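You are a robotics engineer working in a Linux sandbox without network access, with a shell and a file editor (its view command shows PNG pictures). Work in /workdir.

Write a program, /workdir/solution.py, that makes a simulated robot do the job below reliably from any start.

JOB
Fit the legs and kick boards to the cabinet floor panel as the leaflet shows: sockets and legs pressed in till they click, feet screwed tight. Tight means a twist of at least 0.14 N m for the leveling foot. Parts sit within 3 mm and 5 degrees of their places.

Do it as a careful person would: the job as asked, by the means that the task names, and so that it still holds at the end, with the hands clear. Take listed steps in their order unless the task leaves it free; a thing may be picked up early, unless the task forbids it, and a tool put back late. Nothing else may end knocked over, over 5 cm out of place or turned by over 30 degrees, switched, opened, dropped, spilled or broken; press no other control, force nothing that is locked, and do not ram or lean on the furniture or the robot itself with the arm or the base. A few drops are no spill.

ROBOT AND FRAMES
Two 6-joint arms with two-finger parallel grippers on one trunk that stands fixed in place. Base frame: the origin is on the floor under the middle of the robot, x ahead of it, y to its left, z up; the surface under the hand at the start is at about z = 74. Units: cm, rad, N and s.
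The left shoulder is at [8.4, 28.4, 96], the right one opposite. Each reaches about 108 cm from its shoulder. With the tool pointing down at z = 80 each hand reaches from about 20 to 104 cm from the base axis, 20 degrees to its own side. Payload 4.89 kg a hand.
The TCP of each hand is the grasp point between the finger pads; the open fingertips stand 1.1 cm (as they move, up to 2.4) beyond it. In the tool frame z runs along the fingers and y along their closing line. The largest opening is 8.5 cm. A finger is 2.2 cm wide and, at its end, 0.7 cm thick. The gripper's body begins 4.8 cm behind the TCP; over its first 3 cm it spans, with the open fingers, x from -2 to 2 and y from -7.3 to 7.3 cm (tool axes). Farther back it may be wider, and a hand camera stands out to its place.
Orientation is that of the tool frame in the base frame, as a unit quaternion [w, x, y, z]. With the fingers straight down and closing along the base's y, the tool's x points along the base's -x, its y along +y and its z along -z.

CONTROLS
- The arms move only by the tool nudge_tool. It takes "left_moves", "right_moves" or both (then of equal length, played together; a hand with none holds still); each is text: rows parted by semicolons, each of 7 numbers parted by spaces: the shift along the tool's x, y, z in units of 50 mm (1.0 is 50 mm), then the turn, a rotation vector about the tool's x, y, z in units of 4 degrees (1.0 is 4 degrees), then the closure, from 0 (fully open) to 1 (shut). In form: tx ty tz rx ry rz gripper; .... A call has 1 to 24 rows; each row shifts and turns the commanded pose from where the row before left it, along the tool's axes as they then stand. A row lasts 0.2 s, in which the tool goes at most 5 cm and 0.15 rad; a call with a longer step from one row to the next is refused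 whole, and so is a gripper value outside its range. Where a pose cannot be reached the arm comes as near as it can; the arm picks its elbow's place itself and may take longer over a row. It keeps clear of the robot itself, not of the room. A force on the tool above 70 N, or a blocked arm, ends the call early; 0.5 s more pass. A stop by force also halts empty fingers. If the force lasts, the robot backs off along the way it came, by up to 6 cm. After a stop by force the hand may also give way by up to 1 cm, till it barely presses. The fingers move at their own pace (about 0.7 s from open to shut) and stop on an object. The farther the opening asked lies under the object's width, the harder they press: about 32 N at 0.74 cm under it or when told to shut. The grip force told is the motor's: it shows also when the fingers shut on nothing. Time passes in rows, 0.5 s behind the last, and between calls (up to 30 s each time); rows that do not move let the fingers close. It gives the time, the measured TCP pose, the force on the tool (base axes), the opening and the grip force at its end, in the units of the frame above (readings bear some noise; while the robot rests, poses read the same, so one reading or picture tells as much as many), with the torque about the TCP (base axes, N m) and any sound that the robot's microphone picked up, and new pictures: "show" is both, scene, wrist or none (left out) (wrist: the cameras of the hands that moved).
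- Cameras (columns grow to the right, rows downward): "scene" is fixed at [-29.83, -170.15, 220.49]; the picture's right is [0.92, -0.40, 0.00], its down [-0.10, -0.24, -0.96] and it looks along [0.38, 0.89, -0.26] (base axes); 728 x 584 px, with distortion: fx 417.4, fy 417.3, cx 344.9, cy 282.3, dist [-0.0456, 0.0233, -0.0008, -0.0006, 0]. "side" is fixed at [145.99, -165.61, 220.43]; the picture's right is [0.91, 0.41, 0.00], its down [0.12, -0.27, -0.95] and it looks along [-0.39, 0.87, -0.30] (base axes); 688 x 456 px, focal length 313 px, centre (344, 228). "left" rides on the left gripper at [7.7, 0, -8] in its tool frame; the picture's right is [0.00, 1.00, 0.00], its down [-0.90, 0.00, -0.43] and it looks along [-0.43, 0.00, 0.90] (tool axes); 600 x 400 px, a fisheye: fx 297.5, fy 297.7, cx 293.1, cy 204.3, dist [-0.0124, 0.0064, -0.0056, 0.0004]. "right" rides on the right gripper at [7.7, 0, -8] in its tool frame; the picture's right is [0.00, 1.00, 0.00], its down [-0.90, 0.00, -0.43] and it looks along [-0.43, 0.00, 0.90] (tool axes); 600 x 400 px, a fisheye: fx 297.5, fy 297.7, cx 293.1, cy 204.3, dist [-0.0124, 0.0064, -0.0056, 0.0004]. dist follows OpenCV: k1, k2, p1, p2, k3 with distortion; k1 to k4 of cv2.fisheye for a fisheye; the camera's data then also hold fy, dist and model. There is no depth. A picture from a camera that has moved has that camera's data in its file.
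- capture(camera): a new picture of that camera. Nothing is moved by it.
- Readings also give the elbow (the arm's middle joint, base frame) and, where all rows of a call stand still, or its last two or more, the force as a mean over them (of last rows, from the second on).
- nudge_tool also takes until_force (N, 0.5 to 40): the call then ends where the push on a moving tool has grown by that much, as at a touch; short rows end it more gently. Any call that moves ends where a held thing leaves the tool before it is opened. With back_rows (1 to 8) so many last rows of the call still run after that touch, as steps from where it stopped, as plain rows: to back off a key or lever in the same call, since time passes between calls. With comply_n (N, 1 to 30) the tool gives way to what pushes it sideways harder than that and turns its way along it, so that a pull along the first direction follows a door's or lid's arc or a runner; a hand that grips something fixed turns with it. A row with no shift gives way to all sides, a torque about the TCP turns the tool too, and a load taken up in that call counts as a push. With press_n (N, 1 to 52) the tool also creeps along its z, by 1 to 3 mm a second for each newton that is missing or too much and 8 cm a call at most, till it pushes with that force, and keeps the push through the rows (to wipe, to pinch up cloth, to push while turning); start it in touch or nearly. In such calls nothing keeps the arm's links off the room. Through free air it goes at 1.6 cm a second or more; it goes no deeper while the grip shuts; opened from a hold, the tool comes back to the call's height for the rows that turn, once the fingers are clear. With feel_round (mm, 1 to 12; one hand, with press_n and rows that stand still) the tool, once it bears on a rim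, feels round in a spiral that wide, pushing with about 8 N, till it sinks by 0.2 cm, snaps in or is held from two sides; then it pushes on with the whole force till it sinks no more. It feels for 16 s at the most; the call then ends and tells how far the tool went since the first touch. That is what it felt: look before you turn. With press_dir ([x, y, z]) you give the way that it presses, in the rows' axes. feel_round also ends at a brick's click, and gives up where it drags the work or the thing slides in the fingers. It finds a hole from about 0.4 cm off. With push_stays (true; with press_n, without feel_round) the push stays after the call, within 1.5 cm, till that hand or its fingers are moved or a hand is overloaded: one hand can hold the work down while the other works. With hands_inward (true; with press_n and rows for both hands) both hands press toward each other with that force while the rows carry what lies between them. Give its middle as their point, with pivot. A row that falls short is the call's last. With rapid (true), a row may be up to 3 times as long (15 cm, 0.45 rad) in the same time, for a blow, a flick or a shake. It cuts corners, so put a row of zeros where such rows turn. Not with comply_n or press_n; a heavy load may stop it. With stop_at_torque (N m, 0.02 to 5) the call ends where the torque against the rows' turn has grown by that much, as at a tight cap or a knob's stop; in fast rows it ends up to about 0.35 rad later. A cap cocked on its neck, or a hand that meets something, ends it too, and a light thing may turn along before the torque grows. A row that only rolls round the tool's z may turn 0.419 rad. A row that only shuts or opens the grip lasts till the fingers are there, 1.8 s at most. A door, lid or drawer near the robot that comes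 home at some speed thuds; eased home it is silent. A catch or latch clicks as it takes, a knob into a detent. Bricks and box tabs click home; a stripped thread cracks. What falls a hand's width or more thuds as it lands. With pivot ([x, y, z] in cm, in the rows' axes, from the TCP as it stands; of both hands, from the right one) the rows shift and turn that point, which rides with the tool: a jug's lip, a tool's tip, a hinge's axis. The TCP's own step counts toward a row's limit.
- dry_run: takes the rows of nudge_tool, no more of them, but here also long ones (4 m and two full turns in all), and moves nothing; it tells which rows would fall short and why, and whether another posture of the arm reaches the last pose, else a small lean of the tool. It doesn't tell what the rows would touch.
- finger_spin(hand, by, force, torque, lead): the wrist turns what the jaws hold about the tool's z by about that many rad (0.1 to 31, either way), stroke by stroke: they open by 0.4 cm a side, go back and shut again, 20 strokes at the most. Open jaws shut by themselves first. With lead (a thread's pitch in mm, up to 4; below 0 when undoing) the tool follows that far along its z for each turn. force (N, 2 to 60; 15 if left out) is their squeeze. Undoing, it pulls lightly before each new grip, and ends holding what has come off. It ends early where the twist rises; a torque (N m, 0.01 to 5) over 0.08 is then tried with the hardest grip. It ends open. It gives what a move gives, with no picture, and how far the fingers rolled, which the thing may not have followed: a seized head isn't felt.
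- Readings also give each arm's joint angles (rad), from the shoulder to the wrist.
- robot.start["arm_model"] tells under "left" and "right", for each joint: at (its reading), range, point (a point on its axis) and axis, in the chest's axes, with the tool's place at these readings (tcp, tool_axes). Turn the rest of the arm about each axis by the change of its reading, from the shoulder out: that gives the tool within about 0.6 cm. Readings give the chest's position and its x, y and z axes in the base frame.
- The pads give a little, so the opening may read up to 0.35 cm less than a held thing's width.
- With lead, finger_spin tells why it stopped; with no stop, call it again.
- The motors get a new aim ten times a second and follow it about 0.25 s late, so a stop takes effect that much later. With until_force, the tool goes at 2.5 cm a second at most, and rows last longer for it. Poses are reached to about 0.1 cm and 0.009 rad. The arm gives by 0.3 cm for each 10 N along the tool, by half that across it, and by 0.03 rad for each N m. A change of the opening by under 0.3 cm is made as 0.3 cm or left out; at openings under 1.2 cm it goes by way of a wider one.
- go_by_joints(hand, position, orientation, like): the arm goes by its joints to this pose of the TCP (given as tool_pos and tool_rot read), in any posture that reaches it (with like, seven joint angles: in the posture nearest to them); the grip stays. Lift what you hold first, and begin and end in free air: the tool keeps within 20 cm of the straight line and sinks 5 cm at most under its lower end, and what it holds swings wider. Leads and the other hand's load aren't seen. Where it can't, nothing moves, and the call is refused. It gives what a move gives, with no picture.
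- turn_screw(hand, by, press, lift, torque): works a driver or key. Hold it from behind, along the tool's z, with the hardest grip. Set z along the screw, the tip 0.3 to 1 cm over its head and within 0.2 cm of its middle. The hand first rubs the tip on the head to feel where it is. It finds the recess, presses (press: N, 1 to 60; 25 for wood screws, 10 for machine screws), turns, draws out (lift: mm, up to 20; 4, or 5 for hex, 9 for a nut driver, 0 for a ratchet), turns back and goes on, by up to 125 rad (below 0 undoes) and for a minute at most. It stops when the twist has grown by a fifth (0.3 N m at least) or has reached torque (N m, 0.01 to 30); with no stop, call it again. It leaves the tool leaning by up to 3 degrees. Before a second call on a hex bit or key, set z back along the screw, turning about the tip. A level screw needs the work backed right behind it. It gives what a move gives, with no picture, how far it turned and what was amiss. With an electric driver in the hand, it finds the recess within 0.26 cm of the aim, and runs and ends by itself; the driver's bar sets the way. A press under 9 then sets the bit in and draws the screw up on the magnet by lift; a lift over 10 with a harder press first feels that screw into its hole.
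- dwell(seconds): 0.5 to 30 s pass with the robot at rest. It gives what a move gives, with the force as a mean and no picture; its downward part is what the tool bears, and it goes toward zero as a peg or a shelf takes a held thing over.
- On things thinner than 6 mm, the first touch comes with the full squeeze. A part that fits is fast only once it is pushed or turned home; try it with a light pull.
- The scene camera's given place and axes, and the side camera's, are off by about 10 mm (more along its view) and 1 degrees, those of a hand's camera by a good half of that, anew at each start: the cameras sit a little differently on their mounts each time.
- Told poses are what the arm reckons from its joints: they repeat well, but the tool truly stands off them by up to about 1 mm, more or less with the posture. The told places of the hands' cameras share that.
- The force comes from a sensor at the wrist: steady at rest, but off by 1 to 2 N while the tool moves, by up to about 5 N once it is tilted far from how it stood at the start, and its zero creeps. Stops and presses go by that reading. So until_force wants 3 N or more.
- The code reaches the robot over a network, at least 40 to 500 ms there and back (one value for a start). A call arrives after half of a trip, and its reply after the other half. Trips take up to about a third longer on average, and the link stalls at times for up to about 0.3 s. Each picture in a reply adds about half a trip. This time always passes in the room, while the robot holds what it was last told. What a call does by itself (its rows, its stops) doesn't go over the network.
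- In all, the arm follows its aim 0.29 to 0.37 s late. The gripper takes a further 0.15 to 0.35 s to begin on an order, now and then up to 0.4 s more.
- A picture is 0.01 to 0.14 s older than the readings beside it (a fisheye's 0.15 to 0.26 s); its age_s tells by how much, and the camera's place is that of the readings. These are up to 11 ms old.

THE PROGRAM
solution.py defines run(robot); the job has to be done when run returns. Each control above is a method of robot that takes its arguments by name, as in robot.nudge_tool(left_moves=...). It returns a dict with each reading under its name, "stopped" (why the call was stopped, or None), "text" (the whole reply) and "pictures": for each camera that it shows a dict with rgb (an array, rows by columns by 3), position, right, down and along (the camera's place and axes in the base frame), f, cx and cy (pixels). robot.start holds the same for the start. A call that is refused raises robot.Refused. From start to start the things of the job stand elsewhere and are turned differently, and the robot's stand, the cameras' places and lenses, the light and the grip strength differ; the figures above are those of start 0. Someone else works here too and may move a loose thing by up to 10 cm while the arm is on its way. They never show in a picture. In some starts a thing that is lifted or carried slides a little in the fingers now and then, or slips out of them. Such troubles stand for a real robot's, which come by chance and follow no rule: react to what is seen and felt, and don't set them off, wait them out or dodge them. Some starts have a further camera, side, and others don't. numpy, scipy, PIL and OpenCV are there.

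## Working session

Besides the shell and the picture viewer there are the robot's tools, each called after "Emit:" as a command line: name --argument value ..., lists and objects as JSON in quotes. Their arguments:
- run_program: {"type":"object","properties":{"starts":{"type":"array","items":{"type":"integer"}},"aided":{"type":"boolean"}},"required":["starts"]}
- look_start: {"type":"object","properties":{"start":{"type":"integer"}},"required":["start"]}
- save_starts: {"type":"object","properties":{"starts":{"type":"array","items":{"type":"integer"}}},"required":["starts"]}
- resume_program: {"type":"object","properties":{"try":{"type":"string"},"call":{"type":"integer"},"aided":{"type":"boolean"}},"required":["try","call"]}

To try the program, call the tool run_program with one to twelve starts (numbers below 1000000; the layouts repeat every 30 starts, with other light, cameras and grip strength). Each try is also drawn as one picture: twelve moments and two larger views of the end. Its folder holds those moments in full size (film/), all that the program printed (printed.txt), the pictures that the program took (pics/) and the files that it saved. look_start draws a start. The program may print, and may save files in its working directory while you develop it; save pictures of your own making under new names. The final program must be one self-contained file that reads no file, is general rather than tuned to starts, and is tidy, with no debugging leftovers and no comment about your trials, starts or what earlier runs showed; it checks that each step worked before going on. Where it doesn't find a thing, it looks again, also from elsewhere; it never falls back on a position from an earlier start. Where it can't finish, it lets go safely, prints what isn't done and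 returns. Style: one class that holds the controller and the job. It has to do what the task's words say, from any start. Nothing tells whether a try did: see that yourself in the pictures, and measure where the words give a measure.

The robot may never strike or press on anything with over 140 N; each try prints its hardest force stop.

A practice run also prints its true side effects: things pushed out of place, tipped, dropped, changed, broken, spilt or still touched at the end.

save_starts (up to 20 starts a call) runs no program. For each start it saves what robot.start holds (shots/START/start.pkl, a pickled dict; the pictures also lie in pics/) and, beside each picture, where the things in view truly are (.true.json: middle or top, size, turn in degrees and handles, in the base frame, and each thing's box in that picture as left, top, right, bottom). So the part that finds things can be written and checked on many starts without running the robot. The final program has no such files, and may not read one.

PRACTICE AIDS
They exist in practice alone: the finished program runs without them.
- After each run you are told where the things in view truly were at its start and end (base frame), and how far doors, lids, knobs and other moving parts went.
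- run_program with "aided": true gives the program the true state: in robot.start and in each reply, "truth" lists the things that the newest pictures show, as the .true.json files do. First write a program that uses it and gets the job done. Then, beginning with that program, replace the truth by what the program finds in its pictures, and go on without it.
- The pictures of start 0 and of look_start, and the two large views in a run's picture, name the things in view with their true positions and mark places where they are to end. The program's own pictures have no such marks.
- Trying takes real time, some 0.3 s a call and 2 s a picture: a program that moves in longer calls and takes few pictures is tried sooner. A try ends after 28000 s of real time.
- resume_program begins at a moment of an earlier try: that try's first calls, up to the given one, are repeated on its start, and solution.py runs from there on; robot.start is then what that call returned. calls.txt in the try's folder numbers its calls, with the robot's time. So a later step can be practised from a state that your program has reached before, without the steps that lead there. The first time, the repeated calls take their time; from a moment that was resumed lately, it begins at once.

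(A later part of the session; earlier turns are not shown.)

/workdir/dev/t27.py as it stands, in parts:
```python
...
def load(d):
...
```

```bash
cd /workdir; cat dev/hooks.py; cat dev/harness.py
```

```text
# logging subclass
LOG=open('log.txt','w',buffering=1) if os.path.basename(os.getcwd()).count('_start') else sys.stdout
def log(a,*w): print(f'[{a.robot.n:4d} {a.readings["clock"]:6.1f} {time.process_time():5.0f}]',*w,file=LOG)
def overlay(view,items,name,others=()):
    if LOG is sys.stdout: return
    im=cv2.resize((255*(view.shot[0]['rgb']/255.)**.7).astype('uint8'),None,fx=1.5,fy=1.5,interpolation=cv2.INTER_CUBIC)
    for k,(shape,pose) in enumerate(items):
        p=outline(view,shape,pose,others)[0]
        for u in (project(view,p)+.5)*1.5-.5: cv2.circle(im,(int(u[0]*16),int(u[1]*16)),14,[(255,0,0),(0,255,0),(0,255,255),(255,0,255)][k%4],-1,cv2.LINE_AA,4)
    os.makedirs('ov',exist_ok=True); cv2.imwrite(f'ov/{name}.jpg',im[::-1,::-1,::-1])
_agreement=agreement; _outline_fit=outline_fit; SCORES=[]
def outline_fit(*a,**k):
    r=_outline_fit(*a,**k); SCORES.append(r); return r
def agreement(*a,**k):
    r=_agreement(*a,**k); SCORES[-1]=r; return r
def near_truth(a,shape,pose):
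    key={'panel':'panel','front board':'front','side board':'side','connector':'connector','leg':'cabinet leg','socket':'socket','foot':'foot'}.get(shape.name)
    T=[t for t in a.robot.__dict__.get('seen',[]) if key and key in t['name']]
    if not T: return ''
    c=place(pose,np.array([{'front board':[0,2.62,0],'side board':[0,2.62,0],'connector':[.6,.6,0]}.get(shape.name,[0,0,0.])]))[0]
    t=min(T,key=lambda t:np.linalg.norm(c-t['centre'])); return f"| truth d {c-t['centre']} yaw {t['yaw']} tilt {t['tilt']}"
def twist_truth(a):
    T={t['name']:t for t in a.robot.__dict__.get('seen',[])}; c=[t for k,t in T.items() if 'connector' in k]; p=[t for k,t in T.items() if 'panel' in k]
    if not(c and p): return ''
    return f"twist {(c[0]['yaw']-p[0]['yaw']+45)%90-45} at {place(turn(Z,-heading(a.panel.pose[:3,0])),np.subtract(c[0]['centre'],p[0]['centre'])[None])[0]} panel {p[0]['centre']} {p[0]['yaw']}"
class Dev(Assembler):
    verbose=0
    def state(s,tag=''): log(s,tag,s.hand[0],'p',s.tool()[:3,3],'F',s.reading('contact_force'),'T',s.reading('wrist_torque'),'gap',s.reading('finger_gap'),(s.readings['stopped'] or '').replace('the force on the tool changed by as much as was asked','force').replace('the commanded pose now lies on the row','')[8:70])
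    def follow(s,poses,settle=2,**stops):
        try: r=super().follow(poses,settle,**stops)
        except RuntimeError: s.state('  LOST'); raise
        if (getattr(s,'verbose',0) or not r) and not getattr(s,'quiet',0): s.state('  row'+(' STOP' if not r else '')+f' err {np.array(apart(s.tool(),poses[-1]))}')
        return r
    def listen(s):
        for l in re.findall('^heard.*',s.readings['text'],re.M): log(s,'  sound',l)
        super().listen()
    def square_up(s,spot):
        log(s,'square',twist_truth(s)); s.verbose=1; super().square_up(spot); s.verbose=0; log(s,'squared',twist_truth(s))
        if os.environ.get('TOPVIEW'): s.look_at((s.panel.pose@spot.pose)[:3,3]+4*Z,13,180,5,88)
        if os.environ.get('STOP'): raise KeyboardInterrupt
    def look(s): s.lastview=super().look(); return s.lastview
    def find_panel(s): super().find_panel(); log(s,'panel',pstr(s.panel.pose),round(s.panel.score,2),near_truth(s,PANEL,s.panel.pose))
    def calibrate_camera(s):
        r=super().calibrate_camera(); c=s.cameras[s.hand]; d=difference(np.eye(4),c.correction); log(s,'cal',s.hand,len(r),d[:3],np.degrees(d[3:]),c.wood,pstr(s.panel.pose)); return r
    def survey(s,*a,**k):
        super().survey(*a,**k); log(s,'survey',s.hand,' '.join(f'{n}:{t.score:.2f}' for n,t in s.fixed.items()))
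        for t in s.loose:
            if (t.shape.name in('socket','foot'))==(s.hand=='left'): log(s,'     ',t.shape.name,pstr(t.pose),round(t.score,2),f'bore {np.linalg.norm(t.bore):.2f}'*(t.shape is LEG))
    def inspect(s,t):
        p=t.pose; r=super().inspect(t); log(s,'inspect',r,t.shape.name,pstr(t.pose),round(t.score,2),f'bore {np.linalg.norm(t.bore):.2f}','moved',np.array(apart(p,t.pose)),near_truth(s,t.shape,t.pose)); overlay(s.lastview,[(t.shape,t.pose)],f'{s.robot.n:04d}_inspect'); return r
    def drag(s,things): log(s,'drag',things[0].shape.name); s.verbose=1; return super().drag(things)
    def choose(s,spot):
        t=time.process_time(); p=super().choose(spot)
        if p:
            g=inverse(p.thing.pose)@p.pick
            log(s,'plan',p.hand,p.thing.shape.name,pstr(p.thing.pose),f'cost {p.cost:.1f} final {p.final} open {p.opening:.1f} lean {lean(-p.pick[:3,2]):.0f}->{lean(-(p.goal@g)[:3,2]):.0f} cam {place(g,CAMERA[None])[0]} tcp {g[:3,3]} goal {p.goal[:3,3]} ({time.process_time()-t:.1f}s)')
        return p
    def take(s,plan):
        p=plan.thing.pose; n=len(SCORES); s.lastview=None
        try: r=super().take(plan); return r
        finally:
            if s.lastview: log(s,'take',pstr(plan.thing.pose),'moved',np.array(apart(p,plan.thing.pose)),'score',np.array(SCORES[n:]),'gap',s.reading('finger_gap'),s.reading('grasp_force'),'F',s.reading('contact_force'),near_truth(s,plan.thing.shape,plan.thing.pose)); overlay(s.lastview,[(plan.thing.shape,plan.thing.pose)],f'{s.robot.n:04d}_take')
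    def sight_held(s,view):
        p=s.held.pose; n=len(SCORES)
        if LOG is not sys.stdout: Pk(open('held.pkl','ab')).dump((s.robot.n,s.held,view.shot,s.cameras[s.hand],s.robot.__dict__.get('seen',[])))
        try: return super().sight_held(view)
        finally: d=difference(p,s.held.pose); log(s,'  held d',d[:3],np.degrees(d[3:]),'score',np.array(SCORES[n:]),near_truth(s,s.held.shape,s.tool()@s.held.pose))
    def sight_panel(s,views,wide=False):
        p=s.panel.pose; r=super().sight_panel(views,wide); d=difference(p,s.panel.pose); log(s,'  panel d',d[:3],np.degrees(d[3:]),f'score {SCORES[-1]:.2f}',near_truth(s,PANEL,s.panel.pose))
        if views: overlay(views[-1],[(s.assembly(),s.panel.pose)]+([(s.held.shape,s.tool()@s.held.pose)] if s.held else []),f'{s.robot.n:04d}_aim')
        return r
    def sight_part(s,spot,views):
        n=len(SCORES); r=super().sight_part(spot,views); log(s,'  part',spot.shape.name,r,round(max(SCORES[n:]),2),pstr(inverse(spot.pose)@spot.part) if r else ''); return r
    def boards_offset(s,*a): r=super().boards_offset(*a); log(s,'  boards offset',r); return r
    def enter(s,spot,goal):
        s.verbose=0; r=super().enter(spot,goal); log(s,'enter',r,f'{s.height_above(goal)-spot.entry:.2f}','lined',s.lined); return r
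    def secure(s,spot,seat): s.seat=seat; r=super().secure(spot,seat); log(s,'secure',r); return r
    def aim_by_sight(s,*a): s.verbose=0; return super().aim_by_sight(*a)
    def screw_in(s,*a): r=super().screw_in(*a); log(s,'screwed',r); return r
    def tighten(s,spot,axis,zero):
        s.verbose=0; tw=[s.twist(axis)-zero]; f=s.follow
        def g(*a,**k): r=f(*a,**k); tw.append(s.twist(axis)-zero); return r
        s.follow=g
        try: r=super().tighten(spot,axis,zero)
        finally: del s.follow
        log(s,'  tighten',r,np.array(tw)); return r
    def stroke(s,spot,axis,near):
        s.verbose=0; r=super().stroke(spot,axis,near); s.state(f'  stroke {near} sank {r:.2f}'); return r
    def find_parts(s,*a,**k):
        n=len(s.loose); super().find_parts(*a,**k)
        if s.surveyed:
            for t in s.loose[n:]: log(s,'   found',t.shape.name,pstr(t.pose),round(t.score,2))
    def find_missing(s,*a):
        super().find_missing(*a); log(s,'missing',{k.name:s.missing(k) for k in (SOCKET,LEG,FOOT,FRONT_BOARD,SIDE_BOARD,CONNECTOR) if s.missing(k)})
    def push_home(s,*a): r=super().push_home(*a); log(s,'  pushed',r); return r
    def let_go(s):
        if s.held and s.held.entered: log(s,f'  release at {s.height_above(s.seat):.2f}')
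        s.verbose=0; super().let_go()
    def save(s,name):
        if LOG is not sys.stdout: Pk(open(f'st_{s.robot.n:04d}_{name}.pkl','wb')).dump({k:v for k,v in s.__dict__.items() if k not in('robot','lastview')})
    def fit(s,spot):
        log(s,'=====',spot.shape.name,spot.pose[:2,3]); s.verbose=0; s.save(spot.shape.name.replace(' ',''))
        super().fit(spot)
    def work(s,n):
        if n>=int(os.environ.get('MAXT',6)): raise KeyboardInterrupt('too many troubles')
        try: super().work(n)
        except (RuntimeError,s.robot.Refused) as e: log(s,'TROUBLE',e); s.verbose=0; raise
    def line_up(s,goal):
        v=s.verbose; s.verbose=0; r=super().line_up(goal); s.verbose=v
        d=difference(goal,s.tool()@s.held.pose); s.lined=f'{d[:3]} {np.degrees(d[3:])}'
        return r
    def sink(s,depth,force,step=.1):
        v=s.verbose; s.verbose=0; s.quiet=1; r=super().sink(depth,force,step); s.verbose=v; s.quiet=0
        s.state(f'  sink {depth:.2f} {force} '+('free' if r else 'stop')); return r
def dev_run(robot):
    a=Dev(Proxy(robot))
    if os.environ.get('RESUME'):
        b=load_state(sorted(glob.glob(os.environ['RESUME'].replace('%S',os.getcwd().split('_start')[-1])))[0]); a.__dict__.update({k:v for k,v in b.__dict__.items() if k not in('robot','readings')})
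        for sp in a.spots: sp.tries=0
        exec(os.environ.get('PRE',''))
    try: a.do_job(); log(a,'DONE',[s.done for s in a.spots].count(True))
    except BaseException: log(a,traceback.format_exc()); print(traceback.format_exc()[-600:])
"""dev harness: runs the job pieces with logging. Everything is recorded for offline replay."""
import os
os.environ['OMP_NUM_THREADS']='1'; os.environ['OPENBLAS_NUM_THREADS']='1'
import glob, pickle, sys, time, traceback, gzip
_src=os.environ.get('JOBDIR','/workdir/dev/job')
for _f in sorted(glob.glob(_src+'/[a-z]_*.py')): exec(compile(open(_f).read(),os.path.basename(_f),'exec'))
cv2.setNumThreads(1)
np.set_printoptions(precision=2,suppress=True,linewidth=200)
SHAPES={k.name:k for k in (PANEL,TRAY,RACK,LEAFLET,SOCKET,LEG,FOOT,FRONT_BOARD,SIDE_BOARD,CONNECTOR)}
class Proxy:
    def __init__(s,robot): s.r=robot; s.start=robot.start; s.Refused=robot.Refused; s.n=0; s.f=open('calls.pkl','wb'); s.truth={}; pickle.dump(('start',{},{k:v for k,v in robot.start.items() if k!='pictures'}),s.f)
    def __getattr__(s,name):
        def call(**kw):
            r=getattr(s.r,name)(**kw); s.n+=1; pickle.dump((name,kw,r),s.f); s.f.flush()
            if r.get('truth'): s.seen=r['truth']
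            return r
        return call
class Replay:
    class Refused(Exception): pass
    def __init__(s,d):
        s.f=open(d+'/calls.pkl','rb'); s.start=pickle.load(s.f)[2]; s.n=0; s.seen=[]
    def __getattr__(s,name):
        def call(**kw):
            try: n,k,r=pickle.load(s.f)
            except EOFError: raise SystemExit('end of record')
            s.n+=1
            if n!=name: raise SystemExit(f'diverged at {s.n}: {name} vs {n}')
            if r.get('truth'): s.seen=r['truth']
            return r
        return call
def pstr(p): return f'{p[:3,3]} tilt {lean(p[:3,2]):.1f} az {heading(p[:3,2] if lean(p[:3,2])>8 else p[:3,0]):.1f}'
class Pk(pickle.Pickler):
    def persistent_id(s,o): return o.name if type(o) is Record and getattr(o,'name',None) in SHAPES and o is SHAPES[o.name] else None
class Upk(pickle.Unpickler):
    def persistent_load(s,n): return SHAPES[n]
def load_state(path,robot=None):
    a=Assembler.__new__(Assembler); a.__dict__.update(Upk(open(path,'rb')).load()); a.robot=robot; a.__dict__.setdefault('pops',0); a.__dict__.setdefault('snags',[]); a.__dict__.setdefault('clicked',False)
    for t in a.loose: t.__dict__.setdefault('doubted',False); t.__dict__.setdefault('bore',np.zeros(3))
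    return a
exec(open('/workdir/dev/hooks.py').read())
```

```bash
cd /workdir; sed -n 116,135p runs/027_start137/log.txt | cut -c1-330; grep -n "side board" runs/027_start137/log.txt | head -3 | cut -c1-200; python3 - <<'E'
import pickle
f=open('runs/027_start137/calls.pkl','rb'); n=0
while 1:
    try: nm,k,r=pickle.load(f)
    except EOFError: break
    if 224<=n<=231: print(n,nm,{a:(b if len(str(b))<60 else len(b.split(';'))) for a,b in k.items()}); print('   ',r['text'][:420].replace('\n',' | '))
    n+=1
E
cat dev/mo.py | head -20; ls runs/027_start137/pics | tr '\n' ' '
```

```text
[ 202  573.4    93] secure True
[ 202  573.4    93] ===== front board [-12.3    1.33]
[ 202  573.4    93] plan right front board [ 75.92 -42.2   79.29] tilt 0.1 az 0.2 cost 0.5 final True open 3.2 lean 0->0 cam [-8.37  0.   11.39] tcp [-0.67  0.    3.39] goal [65.13 -7.75 79.93] (0.0s)
[ 207  586.8    93] take [ 75.91 -42.19  79.28] tilt 0.3 az 0.2 moved [0.02 0.17] score [0.77] gap 1.2 33.7 F [-0.5  0.2  1.2] | truth d [-0.    0.03 -0.01] yaw 0.0 tilt 1
[ 211  595.9    94]   held d [-0.07  0.01  0.  ] [-0.32  0.    0.03] score [0.66 0.66 0.66] | truth d [ 0.06 -0.09 -0.02] yaw -89.0 tilt 0
[ 211  595.9    94]   panel d [ 0.05  0.03 -0.01] [ 0.   -0.02 -0.19] score 0.66 | truth d [-0.01 -0.07  0.02] yaw -90.0 tilt 0
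[ 215  607.4    94]   sink 1.41 3 free r p [65.09 -6.9  88.12] F [-0.6  0.  -0.7] T [ 0.01 -0.08  0.02] gap 1.2 
[ 215  607.4    94] enter True -1.11 lined [-0.   -0.03  0.01] [ 0.05 -0.22 -0.11]
[ 216  612.4    94]   sink 4.26 5 free r p [65.14 -6.9  83.6 ] F [-0.6  0.2 -0.8] T [-0.02 -0.09  0.04] gap 1.2 
[ 217  614.8    94]   sink 0.34 5 free r p [65.15 -6.88 83.21] F [-0.7 -0.6  2.1] T [ 0.07 -0.13  0.05] gap 1.2 
[ 217  614.8    94]   release at -0.05
[ 219  619.1    94] secure True
[ 219  619.1    94] ===== side board [  1.36 -13.3 ]
[ 219  619.1    94] plan right side board [ 85.99 -54.29  78.11] tilt 0.1 az -1.4 cost 0.3 final True open 3.2 lean 0->0 cam [-11.06   0.    11.39] tcp [-3.36  0.    3.39] goal [ 78.9  -22.26  79.92] (0.0s)
[ 224  631.8    94] take [ 85.98 -54.25  78.13] tilt 0.8 az -1.5 moved [0.05 0.64] score [0.73] gap 1.2 33.5 F [-0.8 -0.3  2. ] | truth d [-8.95  0.17  0.06] yaw -2.0 tilt 0
[ 228  640.7    95]   held d [0. 0. 0.] [0. 0. 0.] score [0.18 0.17 0.27 0.24 0.18 0.02 0.24 0.15 0.11 0.   0.   0.08 0.21 0.19] | truth d [-7.58 -0.22  4.47] yaw 0.0 tilt 22
[ 228  640.7    95] TROUBLE the side board lies badly in the fingers
[ 231  648.3    95]   sound heard: pop
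[ 231  648.3    95]   LOST r p [ 75.94 -19.11  96.38] F [-0.8 -0.3  0.5] T [ 0.02 -0.09 -0.04] gap 0.0 in row 11 (right hand): the held thing left the tool; the comm
[ 231  648.3    95] TROUBLE the side board is not in the fingers
5:[  19   40.5    53]       side board [ 85.99 -54.29  78.11] tilt 0.1 az -1.4 0.73 
128:[ 219  619.1    94] ===== side board [  1.36 -13.3 ]
129:[ 219  619.1    94] plan right side board [ 85.99 -54.29  78.11] tilt 0.1 az -1.4 cost 0.3 final True open 3.2 lean 0->0 cam [-11.06   0.    11.39] tcp [-3.36  0.    3.39] goal [ 78.9  -22.26  79.
224 nudge_tool {'right_moves': 2}
    clock: 631.8 | left_tool_pos: [49.9, 44.97, 108.07] | left_tool_rot: [-0.001, -0.002, 1.0, 0.002] | left_contact_force: [-0.1, -0.3, 0.0] | left_mean force: [-0.28, -0.52, 0.18] | left_wrist_torque: [0.02, -0.01, 0.01] | left_finger_gap: 5.15 | left_grasp_force: 0.0 | left_joint angles: [-0.375, -0.162, 0.0, 1.878, 1.717, 1.574, -0.372] | left_elbow: [-0.1, 38.8, 137.89] | right_tool_pos: [82.6, -54.13, 81.49] | right_tool_rot: [0.003, 0.
225 nudge_tool {'right_moves': 9}
    clock: 634.6 | left_tool_pos: [49.9, 44.97, 108.07] | left_tool_rot: [-0.001, -0.002, 1.0, 0.002] | left_contact_force: [-0.2, -0.4, 0.4] | left_mean force: [-0.28, -0.56, 0.23] | left_wrist_torque: [0.05, -0.04, 0.01] | left_finger_gap: 5.15 | left_grasp_force: 0.1 | left_joint angles: [-0.375, -0.162, 0.0, 1.878, 1.717, 1.574, -0.372] | left_elbow: [-0.1, 38.8, 137.89] | right_tool_pos: [82.59, -54.16, 85.53] | right_tool_rot: [0.001, 0
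226 nudge_tool {'right_moves': 6}
    clock: 636.9 | left_tool_pos: [49.91, 44.96, 108.06] | left_tool_rot: [-0.001, -0.002, 1.0, 0.002] | left_contact_force: [-0.6, -0.5, 0.4] | left_wrist_torque: [0.06, -0.09, 0.0] | left_finger_gap: 5.15 | left_grasp_force: 0.1 | left_joint angles: [-0.375, -0.162, 0.0, 1.878, 1.717, 1.574, -0.372] | left_elbow: [-0.1, 38.8, 137.89] | right_tool_pos: [82.51, -54.17, 97.46] | right_tool_rot: [-0.001, 0.011, 1.0, 0.008] | right_contact_force
227 nudge_tool {'right_moves': 14}
    clock: 640.7 | left_tool_pos: [49.91, 44.96, 108.06] | left_tool_rot: [-0.001, -0.002, 1.0, 0.002] | left_contact_force: [-0.5, -0.5, -0.2] | left_mean force: [-0.59, -0.28, -0.09] | left_wrist_torque: [0.05, -0.07, 0.01] | left_finger_gap: 5.15 | left_grasp_force: 0.0 | left_joint angles: [-0.375, -0.162, 0.0, 1.878, 1.717, 1.574, -0.372] | left_elbow: [-0.1, 38.8, 137.89] | right_tool_pos: [75.55, -25.17, 91.74] | right_tool_rot: [0.002
228 capture {'camera': 'right'}
    taken
229 nudge_tool {'right_moves': 3}
    clock: 643.7 | left_tool_pos: [49.9, 44.97, 108.07] | left_tool_rot: [-0.001, -0.002, 1.0, 0.002] | left_contact_force: [-0.3, -0.7, 0.0] | left_mean force: [-0.48, -0.53, 0.03] | left_wrist_torque: [0.08, -0.03, 0.01] | left_finger_gap: 5.15 | left_grasp_force: 0.1 | left_joint angles: [-0.375, -0.162, 0.0, 1.878, 1.717, 1.574, -0.372] | left_elbow: [-0.1, 38.8, 137.89] | right_tool_pos: [75.53, -25.15, 93.79] | right_tool_rot: [0.003, -
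230 nudge_tool {'right_moves': 2}
    clock: 645.2 | left_tool_pos: [49.9, 44.97, 108.06] | left_tool_rot: [-0.001, -0.002, 1.0, 0.002] | left_contact_force: [-0.1, -0.7, -0.1] | left_wrist_torque: [0.09, -0.03, 0.01] | left_finger_gap: 5.15 | left_grasp_force: 0.1 | left_joint angles: [-0.375, -0.162, 0.0, 1.878, 1.717, 1.574, -0.372] | left_elbow: [-0.1, 38.8, 137.89] | right_tool_pos: [75.55, -25.2, 96.3] | right_tool_rot: [0.003, -0.003, 1.0, 0.001] | right_contact_force:
231 nudge_tool {'right_moves': 15}
    clock: 648.3 | left_tool_pos: [49.9, 44.97, 108.06] | left_tool_rot: [-0.001, -0.002, 1.0, 0.002] | left_contact_force: [-0.5, -0.2, 0.1] | left_wrist_torque: [0.02, -0.07, 0.02] | left_finger_gap: 5.15 | left_grasp_force: 0.0 | left_joint angles: [-0.375, -0.162, 0.0, 1.878, 1.717, 1.574, -0.372] | left_elbow: [-0.1, 38.8, 137.89] | right_tool_pos: [75.94, -19.11, 96.38] | right_tool_rot: [0.116, -0.578, 0.802, 0.094] | right_contact_for
import cv2,numpy as np,sys
# usage: mo.py dir cols scale gamma names... (name or name:x0,y0,x1,y1 in the rotated picture)
d,cols,sc,g=sys.argv[1],int(sys.argv[2]),float(sys.argv[3]),float(sys.argv[4])
L=[]
for n in sys.argv[5:]:
    n,*c=n.split(':')
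    a=cv2.imread(f'{d}/{n}.png')
    if a.shape[:2]==(400,600): a=cv2.rotate(a,cv2.ROTATE_180)
    if c: x0,y0,x1,y1=map(int,c[0].split(',')); a=a[y0:y1,x0:x1]
    a=cv2.resize((255*(a/255.)**g).astype('uint8'),None,fx=sc,fy=sc,interpolation=cv2.INTER_CUBIC)
    cv2.putText(a,n.split('/')[-1],(4,16),0,.55,(0,255,255),1); L.append(a)
H=max(a.shape[0] for a in L); W=max(a.shape[1] for a in L)
L=[np.pad(a,((0,H-a.shape[0]),(0,W-a.shape[1]),(0,0))) for a in L]
while len(L)%cols: L.append(L[0]*0)
cv2.imwrite('/workdir/view/a.png',np.vstack([np.hstack(L[i:i+cols]) for i in range(0,len(L),cols)]))
000_left.json 000_left.png 000_right.json 000_right.png 000_scene.json 000_scene.png 000_side.json 000_side.png 004_right.json 004_right.png 007_right.json 007_right.png 009_right.json 009_right.png 012_right.json 012_right.png 015_right.json 015_right.png 018_right.json 018_right.png 020_right.json 020_right.png 023_right.json 023_right.png 025_right.json 025_right.png 029_left.json 029_left.png 032_left.json 032_left.png 034_left.json 034_left.png 037_left.json 037_left.png 040_left.json 040_left.png 042_left.json 042_left.png 045_left.json 045_left.png 047_left.json 047_left.png 051_right.json 051_right.png 061_right.json 061_right.png 075_right.json 075_right.png 085_right.json 085_right.png 098_right.json 098_right.png 107_right.json 107_right.png 121_left.json 121_left.png 130_left.json 130_left.png 143_left.json 143_left.png 150_left.json 150_left.png 163_left.json 163_left.png 167_left.json 167_left.png 169_left.json 169_left.png 177_left.json 177_left.png 189_left.json 189_left.png 192_left.json 192_left.png 195_left.json 195_left.png 202_left.json 202_left.png 214_right.json 214_right.png 218_right.json 218_right.png 220_right.json 220_right.png 227_right.json 227_right.png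 240_right.json 240_right.png 248_right.json 248_right.png 259_right.json 259_right.png 266_right.json 266_right.png 272_right.json 272_right.png 280_right.json 280_right.png 283_right.json 283_right.png 289_right.json 289_right.png 291_right.json 291_right.png 300_right.json 300_right.png 302_right.json 302_right.png 310_right.json 310_right.png 312_right.json 312_right.png 315_right.json 315_right.png 317_right.json 317_right.png 319_right.json 319_right.png 321_right.json 321_right.png 323_right.json 323_right.png 325_right.json 325_right.png 327_right.json 327_right.png 330_right.json 330_right.png 332_right.json 332_right.png 340_right.json 340_right.png 342_right.json 342_right.png 351_right.json 351_right.png 353_right.json 353_right.png 355_right.json 355_right.png 358_right.json 358_right.png 368_right.json 368_right.png 370_right.json 370_right.png 380_right.json 380_right.png 382_right.json 382_right.png 391_right.json 391_right.png 394_right.json 394_right.png 396_right.json 396_right.png 399_right.json 399_right.png 402_right.json 402_right.png 404_right.json 404_right.png 406_right.json 406_right.png 408_right.json 408_right.png 410_right.json 410_right.png 413_right.json 413_right.png 415_right.json 415_right.png 417_right.json 417_right.png 419_right.json 419_right.png 421_right.json 421_right.png 424_right.json 424_right.png 426_right.json 426_right.png 435_right.json 435_right.png 437_right.json 437_right.png 439_right.json 439_right.png 442_right.json 442_right.png 444_right.json 444_right.png 447_right.json 447_right.png 449_right.json 449_right.png 452_right.json 452_right.png 454_right.json 454_right.png 456_right.json 456_right.png 458_right.json 458_right.png 460_right.json 460_right.png 462_right.json 462_right.png 464_right.json 464_right.png 466_right.json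 466_right.png 469_right.json 469_right.png 480_right.json 480_right.png 482_right.json 482_right.png 484_right.json 484_right.png 487_right.json 487_right.png 491_right.json 491_right.png 493_right.json 493_right.png 496_right.json 496_right.png 498_right.json 498_right.png 500_right.json 500_right.png 502_right.json 502_right.png 504_right.json 504_right.png 506_right.json 506_right.png 508_right.json 508_right.png 510_right.json 510_right.png 512_right.json 512_right.png 514_right.json 514_right.png 524_right.json 524_right.png 526_right.json 526_right.png 528_right.json 528_right.png 531_right.json 531_right.png 534_right.json 534_right.png 537_right.json 537_right.png 
```

```bash
cd /workdir; cat dev/job/f_plan.py; cat dev/job/c_parts.py
```

```text
# --------------------------------------------------------------------------------- grasps

CAMERA, CAMERA_AIM = np.array([7.7, 0, -8]), unit(np.array([-0.22, 0, 0.975]))
LEANS = [sign * float(angle) for angle in (10, 20, 30, 40, 50, 60, 70, 90, 110, 135) for sign in (1, -1)] + [0.0]
ARM_RADIUS, STAND_OFF, LIFT = 6.5, 7.0, 4.0
NO_LOAD = np.zeros((0, 4))


def ball_room(solids, centres, radii):
    """The least distance (up to 3 cm) of each row of balls from the solids."""
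    room = np.full(centres.shape[:-1], 3.0)
    radii = np.broadcast_to(radii, room.shape)
    low, high = (bound(centres.reshape(-1, 3), 0) for bound in (np.min, np.max))
    for solid in solids:
        middle, extent = solid.pose[:3, 3], np.abs(solid.pose[:3, :3]) @ solid.half + 3
        if (np.abs(np.clip(middle, low, high) - middle) < extent + ARM_RADIUS).all():
            near = np.logical_and.reduce([np.abs(centres[..., i] - middle[i]) < radii + extent[i] for i in range(3)])
            room[near] = np.minimum(room[near], clearance([solid], centres[near]) - radii[near])
    return room.min(-1)


def make_grips(shape, contacts, depths, makeshift=((), (), ())):
    """Tool poses in a shape's axes that grip it, at all leans about the closing line.

    A contact is a pose between the pads (y along the closing line), the width there, and the
    cost of fitting the part from that grip. A depth is how far the fingertips reach past it.
    The makeshift contacts, depths and leans only get a part out of a tight place, or turn it over.
    """
    holds = [(*contact, depth, 0.8 * (max(depths) - depth), tilt)
             for contact, depth, tilt in product(contacts, depths, LEANS)]
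    holds += [(*contact, np.inf, depth, 10 - 6 * depth, sign * tilt)
              for contact, depth, tilt, sign in product(*makeshift, (1.0, -1.0))]
    grips = []
    for contact, width, unhandy, depth, shallow, tilt in holds:
        pose = contact @ turn(Y, tilt) @ DOWN @ shift(0, 0, depth - fingertip(width))
        balls = hand_balls(width + 0.5)
        centres = place(pose @ shift(0, 0, -np.array([0, 1.5, 3])), balls[:, :3])
        if ball_room(shape.solids, centres, balls[:, 3] + 0.5 * (balls[:, 3] > 1)).min() > 0.1:
            camera_aside = np.hypot(*(place(pose, CAMERA[None])[0] - contact[:3, 3])[:2])
            grips.append((pose, width, shallow, unhandy + 3 * np.exp(-(camera_aside / 4) ** 2)))
    return Record(**dict(zip(("poses", "widths", "shallow", "unhandy"), map(np.array, zip(*grips)))))


def both_ways(contacts):
    return [(pose @ turn(Z, flip), *rest) for pose, *rest in contacts for flip in (0.0, 180.0)]


def board_grips(board):
    middle = board.rings[:, 0].mean()
    edge = [(shift(middle, 0, 2.2) @ turn(Z, flip) @ shift(-aside, 0, 0), 1.2, unhandy)
            for flip in (0.0, 180.0) for aside, unhandy in ((2, 0), (0, 0.5))]
    rings = both_ways([(frame(ring + 0.45 * Z) @ turn(Z, 90.0), 4.1, np.inf) for ring in board.rings])
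    return make_grips(board, edge + rings, (1.2,))


ACROSS, FROM_BELOW = (70, 90, 110), (90, 110, 125, 140, 155)
SOCKET.grips = make_grips(SOCKET, [(shift(0, 0, 1.1), 4.1, 0)], (0.6, 0.9, 1.2),
                          ([(shift(0, 0, -0.55), 5.4)], (0.8, 0.4), FROM_BELOW))
FOOT.grips = make_grips(FOOT, [(shift(0, 0, 1.1), 4.82, 0)], (0.3, 0.6, 0.9),
                        ([(shift(0, 0, -1.2), 1.6)], (0.6, 0.3), FROM_BELOW))
LEG.grips = make_grips(
    LEG, [(shift(0, 0, 2.4), 3.16, 0), (shift(0, 0, 0.5), 3.16, 0.3)], (0.7, 1.1, 1.8),
    ([(shift(0, 0, z) @ turn(Z, roll), 3.16) for z in (0, -3.3, 3.3) for roll in (0.0, 7.5)],
     (0.7, 0.3, -0.1, -0.4), ACROSS))
FRONT_BOARD.grips, SIDE_BOARD.grips = board_grips(FRONT_BOARD), board_grips(SIDE_BOARD)
CONNECTOR.grips = make_grips(
    CONNECTOR, both_ways(
        [(shift(0, 0.6, 2.6), 3.1, 0), (shift(0.8, 0.6, 2.6), 3.1, 1),
         (shift(0.6, 0, 2.6) @ turn(Z, 90.0), 3.1, 0), (shift(0.6, 0.8, 2.6) @ turn(Z, 90.0), 3.1, 1),
         (shift(0.6, 0.6, 2.6) @ turn(Z, 45.0), 4.38, 4)]), (0.5, 1.0),
    (both_ways([(shift(0.6, 0.6, z) @ turn(Z, roll + askew), max(width, 3.55) if askew else width)
                for z, askew in ((0, 0), (3.3, 0), (1.5, 14), (1.5, -14))
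                for roll, width in ((0.0, 3.1), (90.0, 3.1), (45.0, 4.3))]), (0.7, 0.0), ACROSS))


def load_balls(held):
    """Small balls, in the tool's axes, on the edges of what the hand holds."""
    points = place(held.pose, held.shape.points[thinned(held.shape.points, 1.2)])
    return np.c_[points, np.full(len(points), 0.2)]


def nearest_twin(shape, goal, pose):
    """The pose that is the same as the goal for this shape, and takes the least turning."""
    if shape.round:
        axis = np.cross(pose[:3, 2], goal[:3, 2])
        angle = np.degrees(np.arctan2(np.linalg.norm(axis), pose[:3, 2] @ goal[:3, 2]))
        return frame(goal[:3, 3], (turn(unit(axis), angle) @ pose)[:3, :3])
    return min(goal @ shape.twins, key=lambda twin: apart(twin, pose)[1])


# ------------------------------------------------------------------------------- planning

GIVE = np.array([0.015, 0.015, 0.03])
VIEW_TURNS = (turn(turn(Z, np.arange(0, 360, 15.0))[:, None, :3, 1], np.arange(0, 55, 9.0))[:, :, None]
              @ LEG.twins @ DOWN).reshape(-1, 4, 4)


def pressing(tool, force):
    """The pose to command so that the springy arm bears straight down with this force at tool."""
    return moved(tool, tool[..., :3, :3] @ (GIVE * tool[2, :3]) * -force)


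def leeway(hand, tools, gap, scene, load=NO_LOAD):
    """For each tool pose: the room to the ground, the room to other things, and the joints' slack."""
    arm, balls = solve_arm(hand, tools), np.r_[hand_balls(gap), load]
    centres = np.concatenate([place(tools, balls[:, :3]), arm.balls], -2)
    radii = np.r_[balls[:, 3] + 0.4 * (balls[:, 3] > 1), np.full(arm.balls.shape[-2], ARM_RADIUS)]
    return np.stack([ball_room(scene.ground, centres, radii), ball_room(scene.things, centres, radii),
                     arm.slack], -1)


def posture_costs(hand, tools):
    """A cost for leaning the tool; infinite where it is out of reach."""
    tilt = lean(-tools[..., :3, 2])
    return np.where((solve_arm(hand, tools).slack > 0.05) & (tilt < 72), (tilt / 32) ** 2, np.inf)


def handling_costs(hand, tools, width, opening, rise, scene):
    """A cost for taking or leaving a thing at each tool pose, where it rises or sinks so far."""
    costs = posture_costs(hand, tools)
    good = np.isfinite(costs)
    if good.any():
        empty = tools[good, None] @ shift(0, 0, -np.array([0, 1.5, 3.5, STAND_OFF]))
        laden = raised(tools[good, None], np.array([0, 1.5, rise / 2, rise]))
        ground_room, room, slack = np.minimum(leeway(hand, empty, opening, scene).min(1),
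                                              leeway(hand, laden, width, scene).min(1)).T
        narrow = 6 * np.maximum(0.9 - room, 0) ** 2 + 25 * np.maximum(0.3 - slack, 0) ** 2
        costs[good] += np.where((ground_room > 0.08) & (room > 0.15) & (slack > 0.05), narrow, np.inf)
    for snag in scene.snags:
        costs += 4 * (np.linalg.norm((tools - snag) * (4, 4, 4, 1), axis=(1, 2)) < 3)
    return costs


def roll_costs(hand, before, after):
    """A small cost for the wrist's roll between each pair of tool poses."""
    rolls = [solve_arm(hand, tools).angles[:, 3] for tools in (before, after)]
    return 0.08 * np.abs(rolls[0][:, None] - rolls[1])


def least_costs(hand, shape, poses):
    """For each pose of a shape and each of its grips, the least cost of the arm's posture."""
    tools = shape.twins[:, None] @ shape.grips.poses
    return np.reshape([posture_costs(hand, pose @ tools).min(0) for pose in poses], (-1, tools.shape[1]))


def plan_transfer(hand, now, thing, target, scene, margin, limit):
    """The cheapest grip, with the tool poses for taking a thing and leaving it at one of the
    target's poses; None if all cost more than the limit."""
    shape, grips, best = thing.shape, thing.shape.grips, None
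    grip_costs = grips.shallow + (grips.unhandy if target.final else 0)
    bounds = (grip_costs + least_costs(hand, shape, thing.pose[None])[0]
              + (least_costs(hand, shape, target.poses) + target.costs[:, None]).min(0, initial=np.inf))
    goals = (target.poses[:, None] @ shape.twins).reshape(-1, 4, 4)
    for index in np.argsort(bounds):
        if bounds[index] > limit - 0.2:
            break
        picks, puts = thing.pose @ shape.twins @ grips.poses[index], goals @ grips.poses[index]
        sizes = grips.widths[index], grips.widths[index] + margin
        pick_costs = handling_costs(hand, picks, *sizes, LIFT, scene) + roll_costs(hand, now[None], picks)[0]
        if pick_costs.min() + grip_costs[index] < limit:
            put_costs = handling_costs(hand, puts, *sizes, target.rise, scene)
            if shape is FOOT and target.final:
                put_costs += 12 / max(np.isfinite(put_costs).sum(), 0.5)
            costs = (grip_costs[index] + pick_costs[:, None] + roll_costs(hand, picks, puts)
                     + put_costs + np.repeat(target.costs, len(shape.twins)))
            pick, put = np.unravel_index(costs.argmin(), costs.shape)
            if costs[pick, put] < limit:
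                limit = costs[pick, put]
                best = Record(hand=hand, thing=thing, cost=limit, pick=picks[pick], final=target.final,
                              goal=puts[put] @ inverse(picks[pick]) @ thing.pose, width=sizes[0], opening=sizes[1])
    return best


def resting_places(shape, fixtures, scene):
    """Poses in which a shape can be put down on the panel or the rack, clear of other things."""
    spots = {"panel": list(product((0, 5), (0, -4, 4))), "rack": list(product((0, -9, 9), (4, 9)))}
    poses = []
    for fixture, rest in product(fixtures, shape.rests[:shape.steady]):
        half = fixture.shape.solids[0].half
        yaws = np.zeros(1) if shape.round and rest[2, 2] > 0.99 else np.arange(0, 360, 45.0)
        for x, y in spots.get(fixture.shape.name, ()):
            placed = shift(x, y, half[2]) @ turn(Z, yaws) @ rest
            points = place(placed, shape.body[:120])
            supported = ((np.abs(points[..., :2]) < half[:2]).all(-1) | (points[..., 2] > half[2] + 2)).all(-1)
            free = ball_room(scene.things, place(fixture.pose, points), 0) > 1.2
            poses += list(fixture.pose @ placed[supported & free])
    return np.array(poses).reshape(-1, 4, 4)


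def plan_drag(hand, thing, scene, fixtures):
    """A pose with the shut fingertips on a thing, and a level shift that brings it into the open; or None."""
    solids, middle = scene.ground + scene.things, thing.pose[:3, 3]
    column = middle + np.mgrid[-1:1.1:0.5, -1:1.1:0.5, -2:5:0.1].reshape(3, -1).T
    top = column[clearance(solids_of([thing]), column) < 0.05, 2].max()
    tools = shift(*middle[:2], top) @ VIEW_TURNS[::5] @ shift(0, 0, -fingertip(0))
    costs = handling_costs(hand, tools, 0, 0, LIFT, scene)
    tools = tools[np.argsort(costs)[:min(60, np.isfinite(costs).sum())]]
    compass = turn(Z, heading(thing.pose[:3, 2]) + np.arange(0, 360, 7.5))[:, :3, 0]
    offsets = np.concatenate([length * compass for length in (3, 5, 8, 12, 16, 21)])
    ends = middle + offsets
    floor = ground(fixtures, middle[None])[0]
    spots = (ends * (1, 1, 0) + (floor + 0.7) * Z)[:, None]
    hemmed_in = hidden(solids, spots + np.r_[4.5 * compass, 9 * compass + 6 * Z], spots).mean(-1)
    rolling = np.abs(np.cross(offsets, thing.pose[:3, 2])[:, 2]) * (thing.shape is LEG)
    costs = (10 * hemmed_in + 0.06 * np.linalg.norm(offsets, axis=1) + 0.5 * rolling
             + 0.2 * np.maximum(np.abs(ends[:, 0] - 76) - 12, 0))
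    points = place(thing.pose, thing.shape.points[:150])
    least = min(clearance(solids, points).min(), 0) - 0.2
    for index in np.argsort(costs) if len(tools) else ():
        way = offsets[index] * np.linspace(0, 1, 12)[1:, None, None]
        if (ends[index, 0] > 58 and ground(fixtures, ends[index, None])[0] == floor
                and clearance(solids, points + way).min() > least):
            free = (leeway(hand, moved(tools, way), 0, scene) > [0.1, 0.2, 0.05]).all((0, 2))
            if free.any():
                return tools[free.argmax()], offsets[index]
    return None


def sweep(hand, start, end):
    """Poses along a straight line, with the wrist's angles changing evenly."""
    angles = solve_arm(hand, np.array([start, end])).angles

    def poses(count):
        share = np.linspace(0, 1, count + 1)[:, None]
        return frame(start[:3, 3] + share * (end - start)[:3, 3],
                     wrist_rotation(hand, angles[0] + share * (angles[1] - angles[0])))

    probe = poses(8)
    length, degrees = 8 * np.max([apart(*pair) for pair in zip(probe, probe[1:])], 0)
    return poses(int(np.ceil(max(length / 4, degrees / 7.6, 1))))[1:]


def plan_route(hand, start, end, gap, scene, load):
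    """Three stretches (up, across, down) that lead from start to end clear of everything, or None.

    On the way across there is room for a load to slide down in the fingers.
    """
    wanted, sag = np.array([1.0, 1.3, 0.0]), 2.5 if len(load) else 0
    at_ends = np.minimum(leeway(hand, np.array([start, end]), gap, scene, load) - [0.15, 0.15, 0.02], wanted)
    axis = PAN_AXIS[:2] * [1, SIDE[hand]]
    for rise, radius in sorted(product((0, 2.5, 5, 8, 12, 17, 24), (120, 92, 84, 76, 66)),
                               key=lambda pair: pair[0] + max(100 - pair[1], 0) / 2):
        corners = []
        for pose in (start, end):
            out = pose[:2, 3] - axis
            height = max(pose[2, 3], min(start[2, 3], end[2, 3]) + rise)
            corners.append(frame([*(axis + out * min(1, radius / np.linalg.norm(out))), height], pose[:3, :3]))
        up, across, down = between(start, corners[0], 2), sweep(hand, *corners), between(corners[1], end, 2)
        demands = ((up, at_ends[0]), (across, np.r_[wanted[:2], at_ends[:, 2].min()]), (down, at_ends[1]),
                   (raised(across, -sag), np.array([0.5, 0.5, -np.inf])))
        if all((leeway(hand, poses, gap, scene, load) >= least).all() for poses, least in demands):
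            return up, across, down
    return None


def plan_view(hand, target, distance, azimuth, slant, lowest, gap, scene, load):
    """The tool pose, no lower than lowest, that best shows a point from about that direction."""
    wish = turn(Z, float(azimuth))
    back = -VIEW_TURNS[:, :3, :3] @ CAMERA_AIM
    tools = moved(VIEW_TURNS, target + distance * back - VIEW_TURNS[:, :3, :3] @ CAMERA)
    tools = moved(tools, back * (np.maximum(lowest - tools[:, 2, 3], 0) / back[:, 2])[:, None])
    off = np.degrees(np.arccos(np.clip(back @ (wish @ turn(Y, float(slant)))[:3, 2], -1, 1)))
    costs = ((off / 10) ** 2 + 3 * (1 - tools[:, :3, 0] @ wish[:3, 0]) + posture_costs(hand, tools) / 2
             + 20 * hidden(scene.things, target + 3 * back, target + distance * back))
    for batch in np.array_split(np.argsort(costs)[:np.isfinite(costs).sum()], 30):
        if len(batch):
            free = (leeway(hand, tools[batch], gap, scene, load) > [2, 2, 0.12]).all(-1)
            if free.any():
                return tools[batch][free][0]
    return None


# ---------------------------------------------------------------------------------- parts

TABLE = 74.0

# Ranges of log colour relative to the panel's wood: green, red less green, blue less green.
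WOOD = [((-0.9, -0.04, -0.35), (0.4, 0.22, 0.08))]
BLUE = [((-1.3, -1.2, 0.5), (0.0, -0.35, 1.3))]
GREEN = [((-1.9, -0.35, -0.55), (0.3, -0.09, 0.3)), ((-1.9, -0.1, -0.55), (-0.7, 0.0, -0.05))]
BLACK = [((-5.0, -0.3, -0.2), (-1.75, 0.3, 0.6))]
GREY = [((-1.5, -0.16, 0.05), (0.1, 0.06, 0.42))]
METAL = [((-1.9, -0.15, -0.25), (0.5, 0.2, 0.45))]
PAPER = [((-0.4, -0.14, 0.1), (0.5, 0.02, 0.42))]

CELLS = np.array(list(product(range(-5, 6), repeat=3)), float)


def make_shape(name, solids, paint, spots, rests, step=0.3, marks=(), steady=2, **more):
    """A solid model with its edges, its colour at some inner spots, and the ways it can rest.

    A rest is a turn, with which it lies on its lowest point, or a pose above the ground.
    It may be put down in the first few rests, the steady ones.
    """
    shape = Record(name=name, solids=solids, paints=[(paint, np.array(spots, float)), *marks], steady=steady, **more)
    shape.points, shape.along, shape.normal = edge_samples(solids, step)
    shape.size = np.linalg.norm(shape.points, axis=1).max()
    shape.body = shape.points[np.hypot(*shape.points.T[:2]) > 1]
    shape.round = all(solid.round for solid in solids)
    shape.twins = turn(Z, np.arange(0, 360, 15.0) if shape.round else np.zeros(1))
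    shape.rests = [rest if rest[2, 3] else moved(rest, -place(rest, shape.points)[:, 2].min() * Z)
                   for rest in rests]
    shell = np.flatnonzero(np.abs(np.linalg.norm(CELLS, axis=1) - 5) < 0.9)
    shape.sights = np.zeros((len(CELLS), 64), int)
    for cell, seen in zip(shell, in_sight(shape, 30 * unit(CELLS[shell]))):
        apparent = np.cross(shape.points[seen], unit(CELLS[cell]))
        shape.sights[cell] = np.resize(np.flatnonzero(seen)[thinned(apparent, 0.5)], 64)
    return shape


def tipped(*degrees):
    return [turn(Y, float(angle)) for angle in degrees]


def board_shape(name, length, ring_places, ring_heights, tipping):
    solids = [box((-length / 2, length / 2), (-0.6, 0.6), (-4.08, 4.08))]
    for x in ring_places:
        solids += [rod(2.05, ring_heights, 1.66, (x, 3.8)), box((x - 1.1, x + 1.1), (0.6, 2), ring_heights)]
    rings = np.array([(x, 3.8, ring_heights[0]) for x in ring_places])
    return make_shape(name, solids, GREEN, [(x, 0, z) for x in (0, -10, 10) for z in (0, 3)],
                      [turn(X, angle) for angle in (0.0, tipping, 90.0)], rings=rings)


HOLES = np.array([(-8.5, -9.5, 0.9), (-8.5, 9.5, 0.9), (8.5, -9.5, 0.9), (8.5, 9.5, 0.9)])
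PANEL = make_shape(
    "panel", [box((-14, 14), (-15, 15), (-0.9, 0.9)), box((-9.67, -7.33), (-4.97, 4.97), (0.9, 0.92))]
    + [rod(0.7, (0.9, 0.92), at=hole[:2]) for hole in HOLES],
    WOOD, [(x, y, 0.9) for x in (0, -12, 12) for y in (-6, 13, -13)], tipped(0), 0.25,
    marks=[(BLUE, np.array([(-8.5, y, 0.9) for y in (-3.8, 0, 3.8)]))])
TRAY = make_shape("tray", [box((-14.5, 14.5), (-12.5, 12.5), (-1.2, 1.2))], WOOD,
                  [(x, y, 1.2) for x in (5, -5, 13.5, -13.5) for y in (4.2, -4.2)], tipped(0), 0.3)
RACK = make_shape(
    "rack", [box((-15.5, 15.5), (-13, 13), (-0.6, 0.6))]
    + [box((x - 1.2, x + 1.2), (y - 0.4, y + 0.4), (0.6, 3.1))
       for x in (-3.5, 3.5) for y in (-1.1, -3.3, -9.9, -12.1)],
    WOOD, [(x, y, 0.6) for x in (0, -14, 14) for y in (3, 11.5, -7)], tipped(0), 0.3)
LEAFLET = make_shape("leaflet", [box((-12, 30), (-21, 21), (-0.2, 0))], PAPER,
                     [(x, y, 0) for x in (0, -10.5, 8) for y in (5, -19, 19)], tipped(-62), 0.3)
SOCKET = make_shape(
    "socket", [rod(2.7, (-0.7, -0.4)), rod(2.05, (-0.4, 1.78), 1.65), rod(0.62, (-1.9, -0.7))],
    BLACK, [(0, 0, 0.3), (1.3, 0, 0.3), (-1.3, 0, 0.3), (0, 1.3, 0.3), (0, -1.3, 0.3)],
    [*tipped(31, 106, 180), shift(0, 0, 0.7)], 0.25)
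LEG = make_shape("leg", [rod(1.58, (-4.22, 2)), rod(1.58, (2, 4.22), 0.9)],
                 GREY, [(0, 0, 0), (0, 0, 2), (0, 0, -2.5)], tipped(0, 90, 180))
FOOT = make_shape(
    "foot", [rod(2.41, (0.4, 1.65)), rod(2.25, (1.65, 1.85)), rod(0.75, (-1.9, 0.4))],
    BLACK, [(0, 0, 1), (1.5, 0, 1), (-1.5, 0, 1), (0, 1.5, 1), (0, -1.5, 1)],
    [*tipped(54, 90, 0, 180), shift(0, 0, 0.1)], 0.25)
FRONT_BOARD = board_shape("front board", 26.85, (-8.165, 10.835), (-1.15, -0.23), -30.0)
SIDE_BOARD = board_shape("side board", 24.85, (-9.86, 7.14), (0.76, 1.65), -43.0)
CONNECTOR = make_shape(
    "connector", [box((-0.95, 0.95), (-0.95, 0.95), (-4.08, 4.08))]
    + [box(*sides[::order], (-4.08, 4.08)) for order in (1, -1)
       for sides in (((0.95, 2.15), (0.66, 0.95)), ((0.95, 2.15), (-0.95, -0.66)))],
    METAL, [(0, 0, 0), (0, 0, 2.8), (0, 0, -2.8)],
    tipped(0) + [turn(Y, tilt) @ turn(Z, roll) for tilt, roll in
                 [(90.0, 0.0), (90.0, 180.0), (90.0, -45.0), *product([52.0], [0.0, 90.0, 180.0, 270.0])]],
    steady=4)
CONNECTOR.twins = turn(unit(X + Y), np.array([0.0, 180.0]))
```

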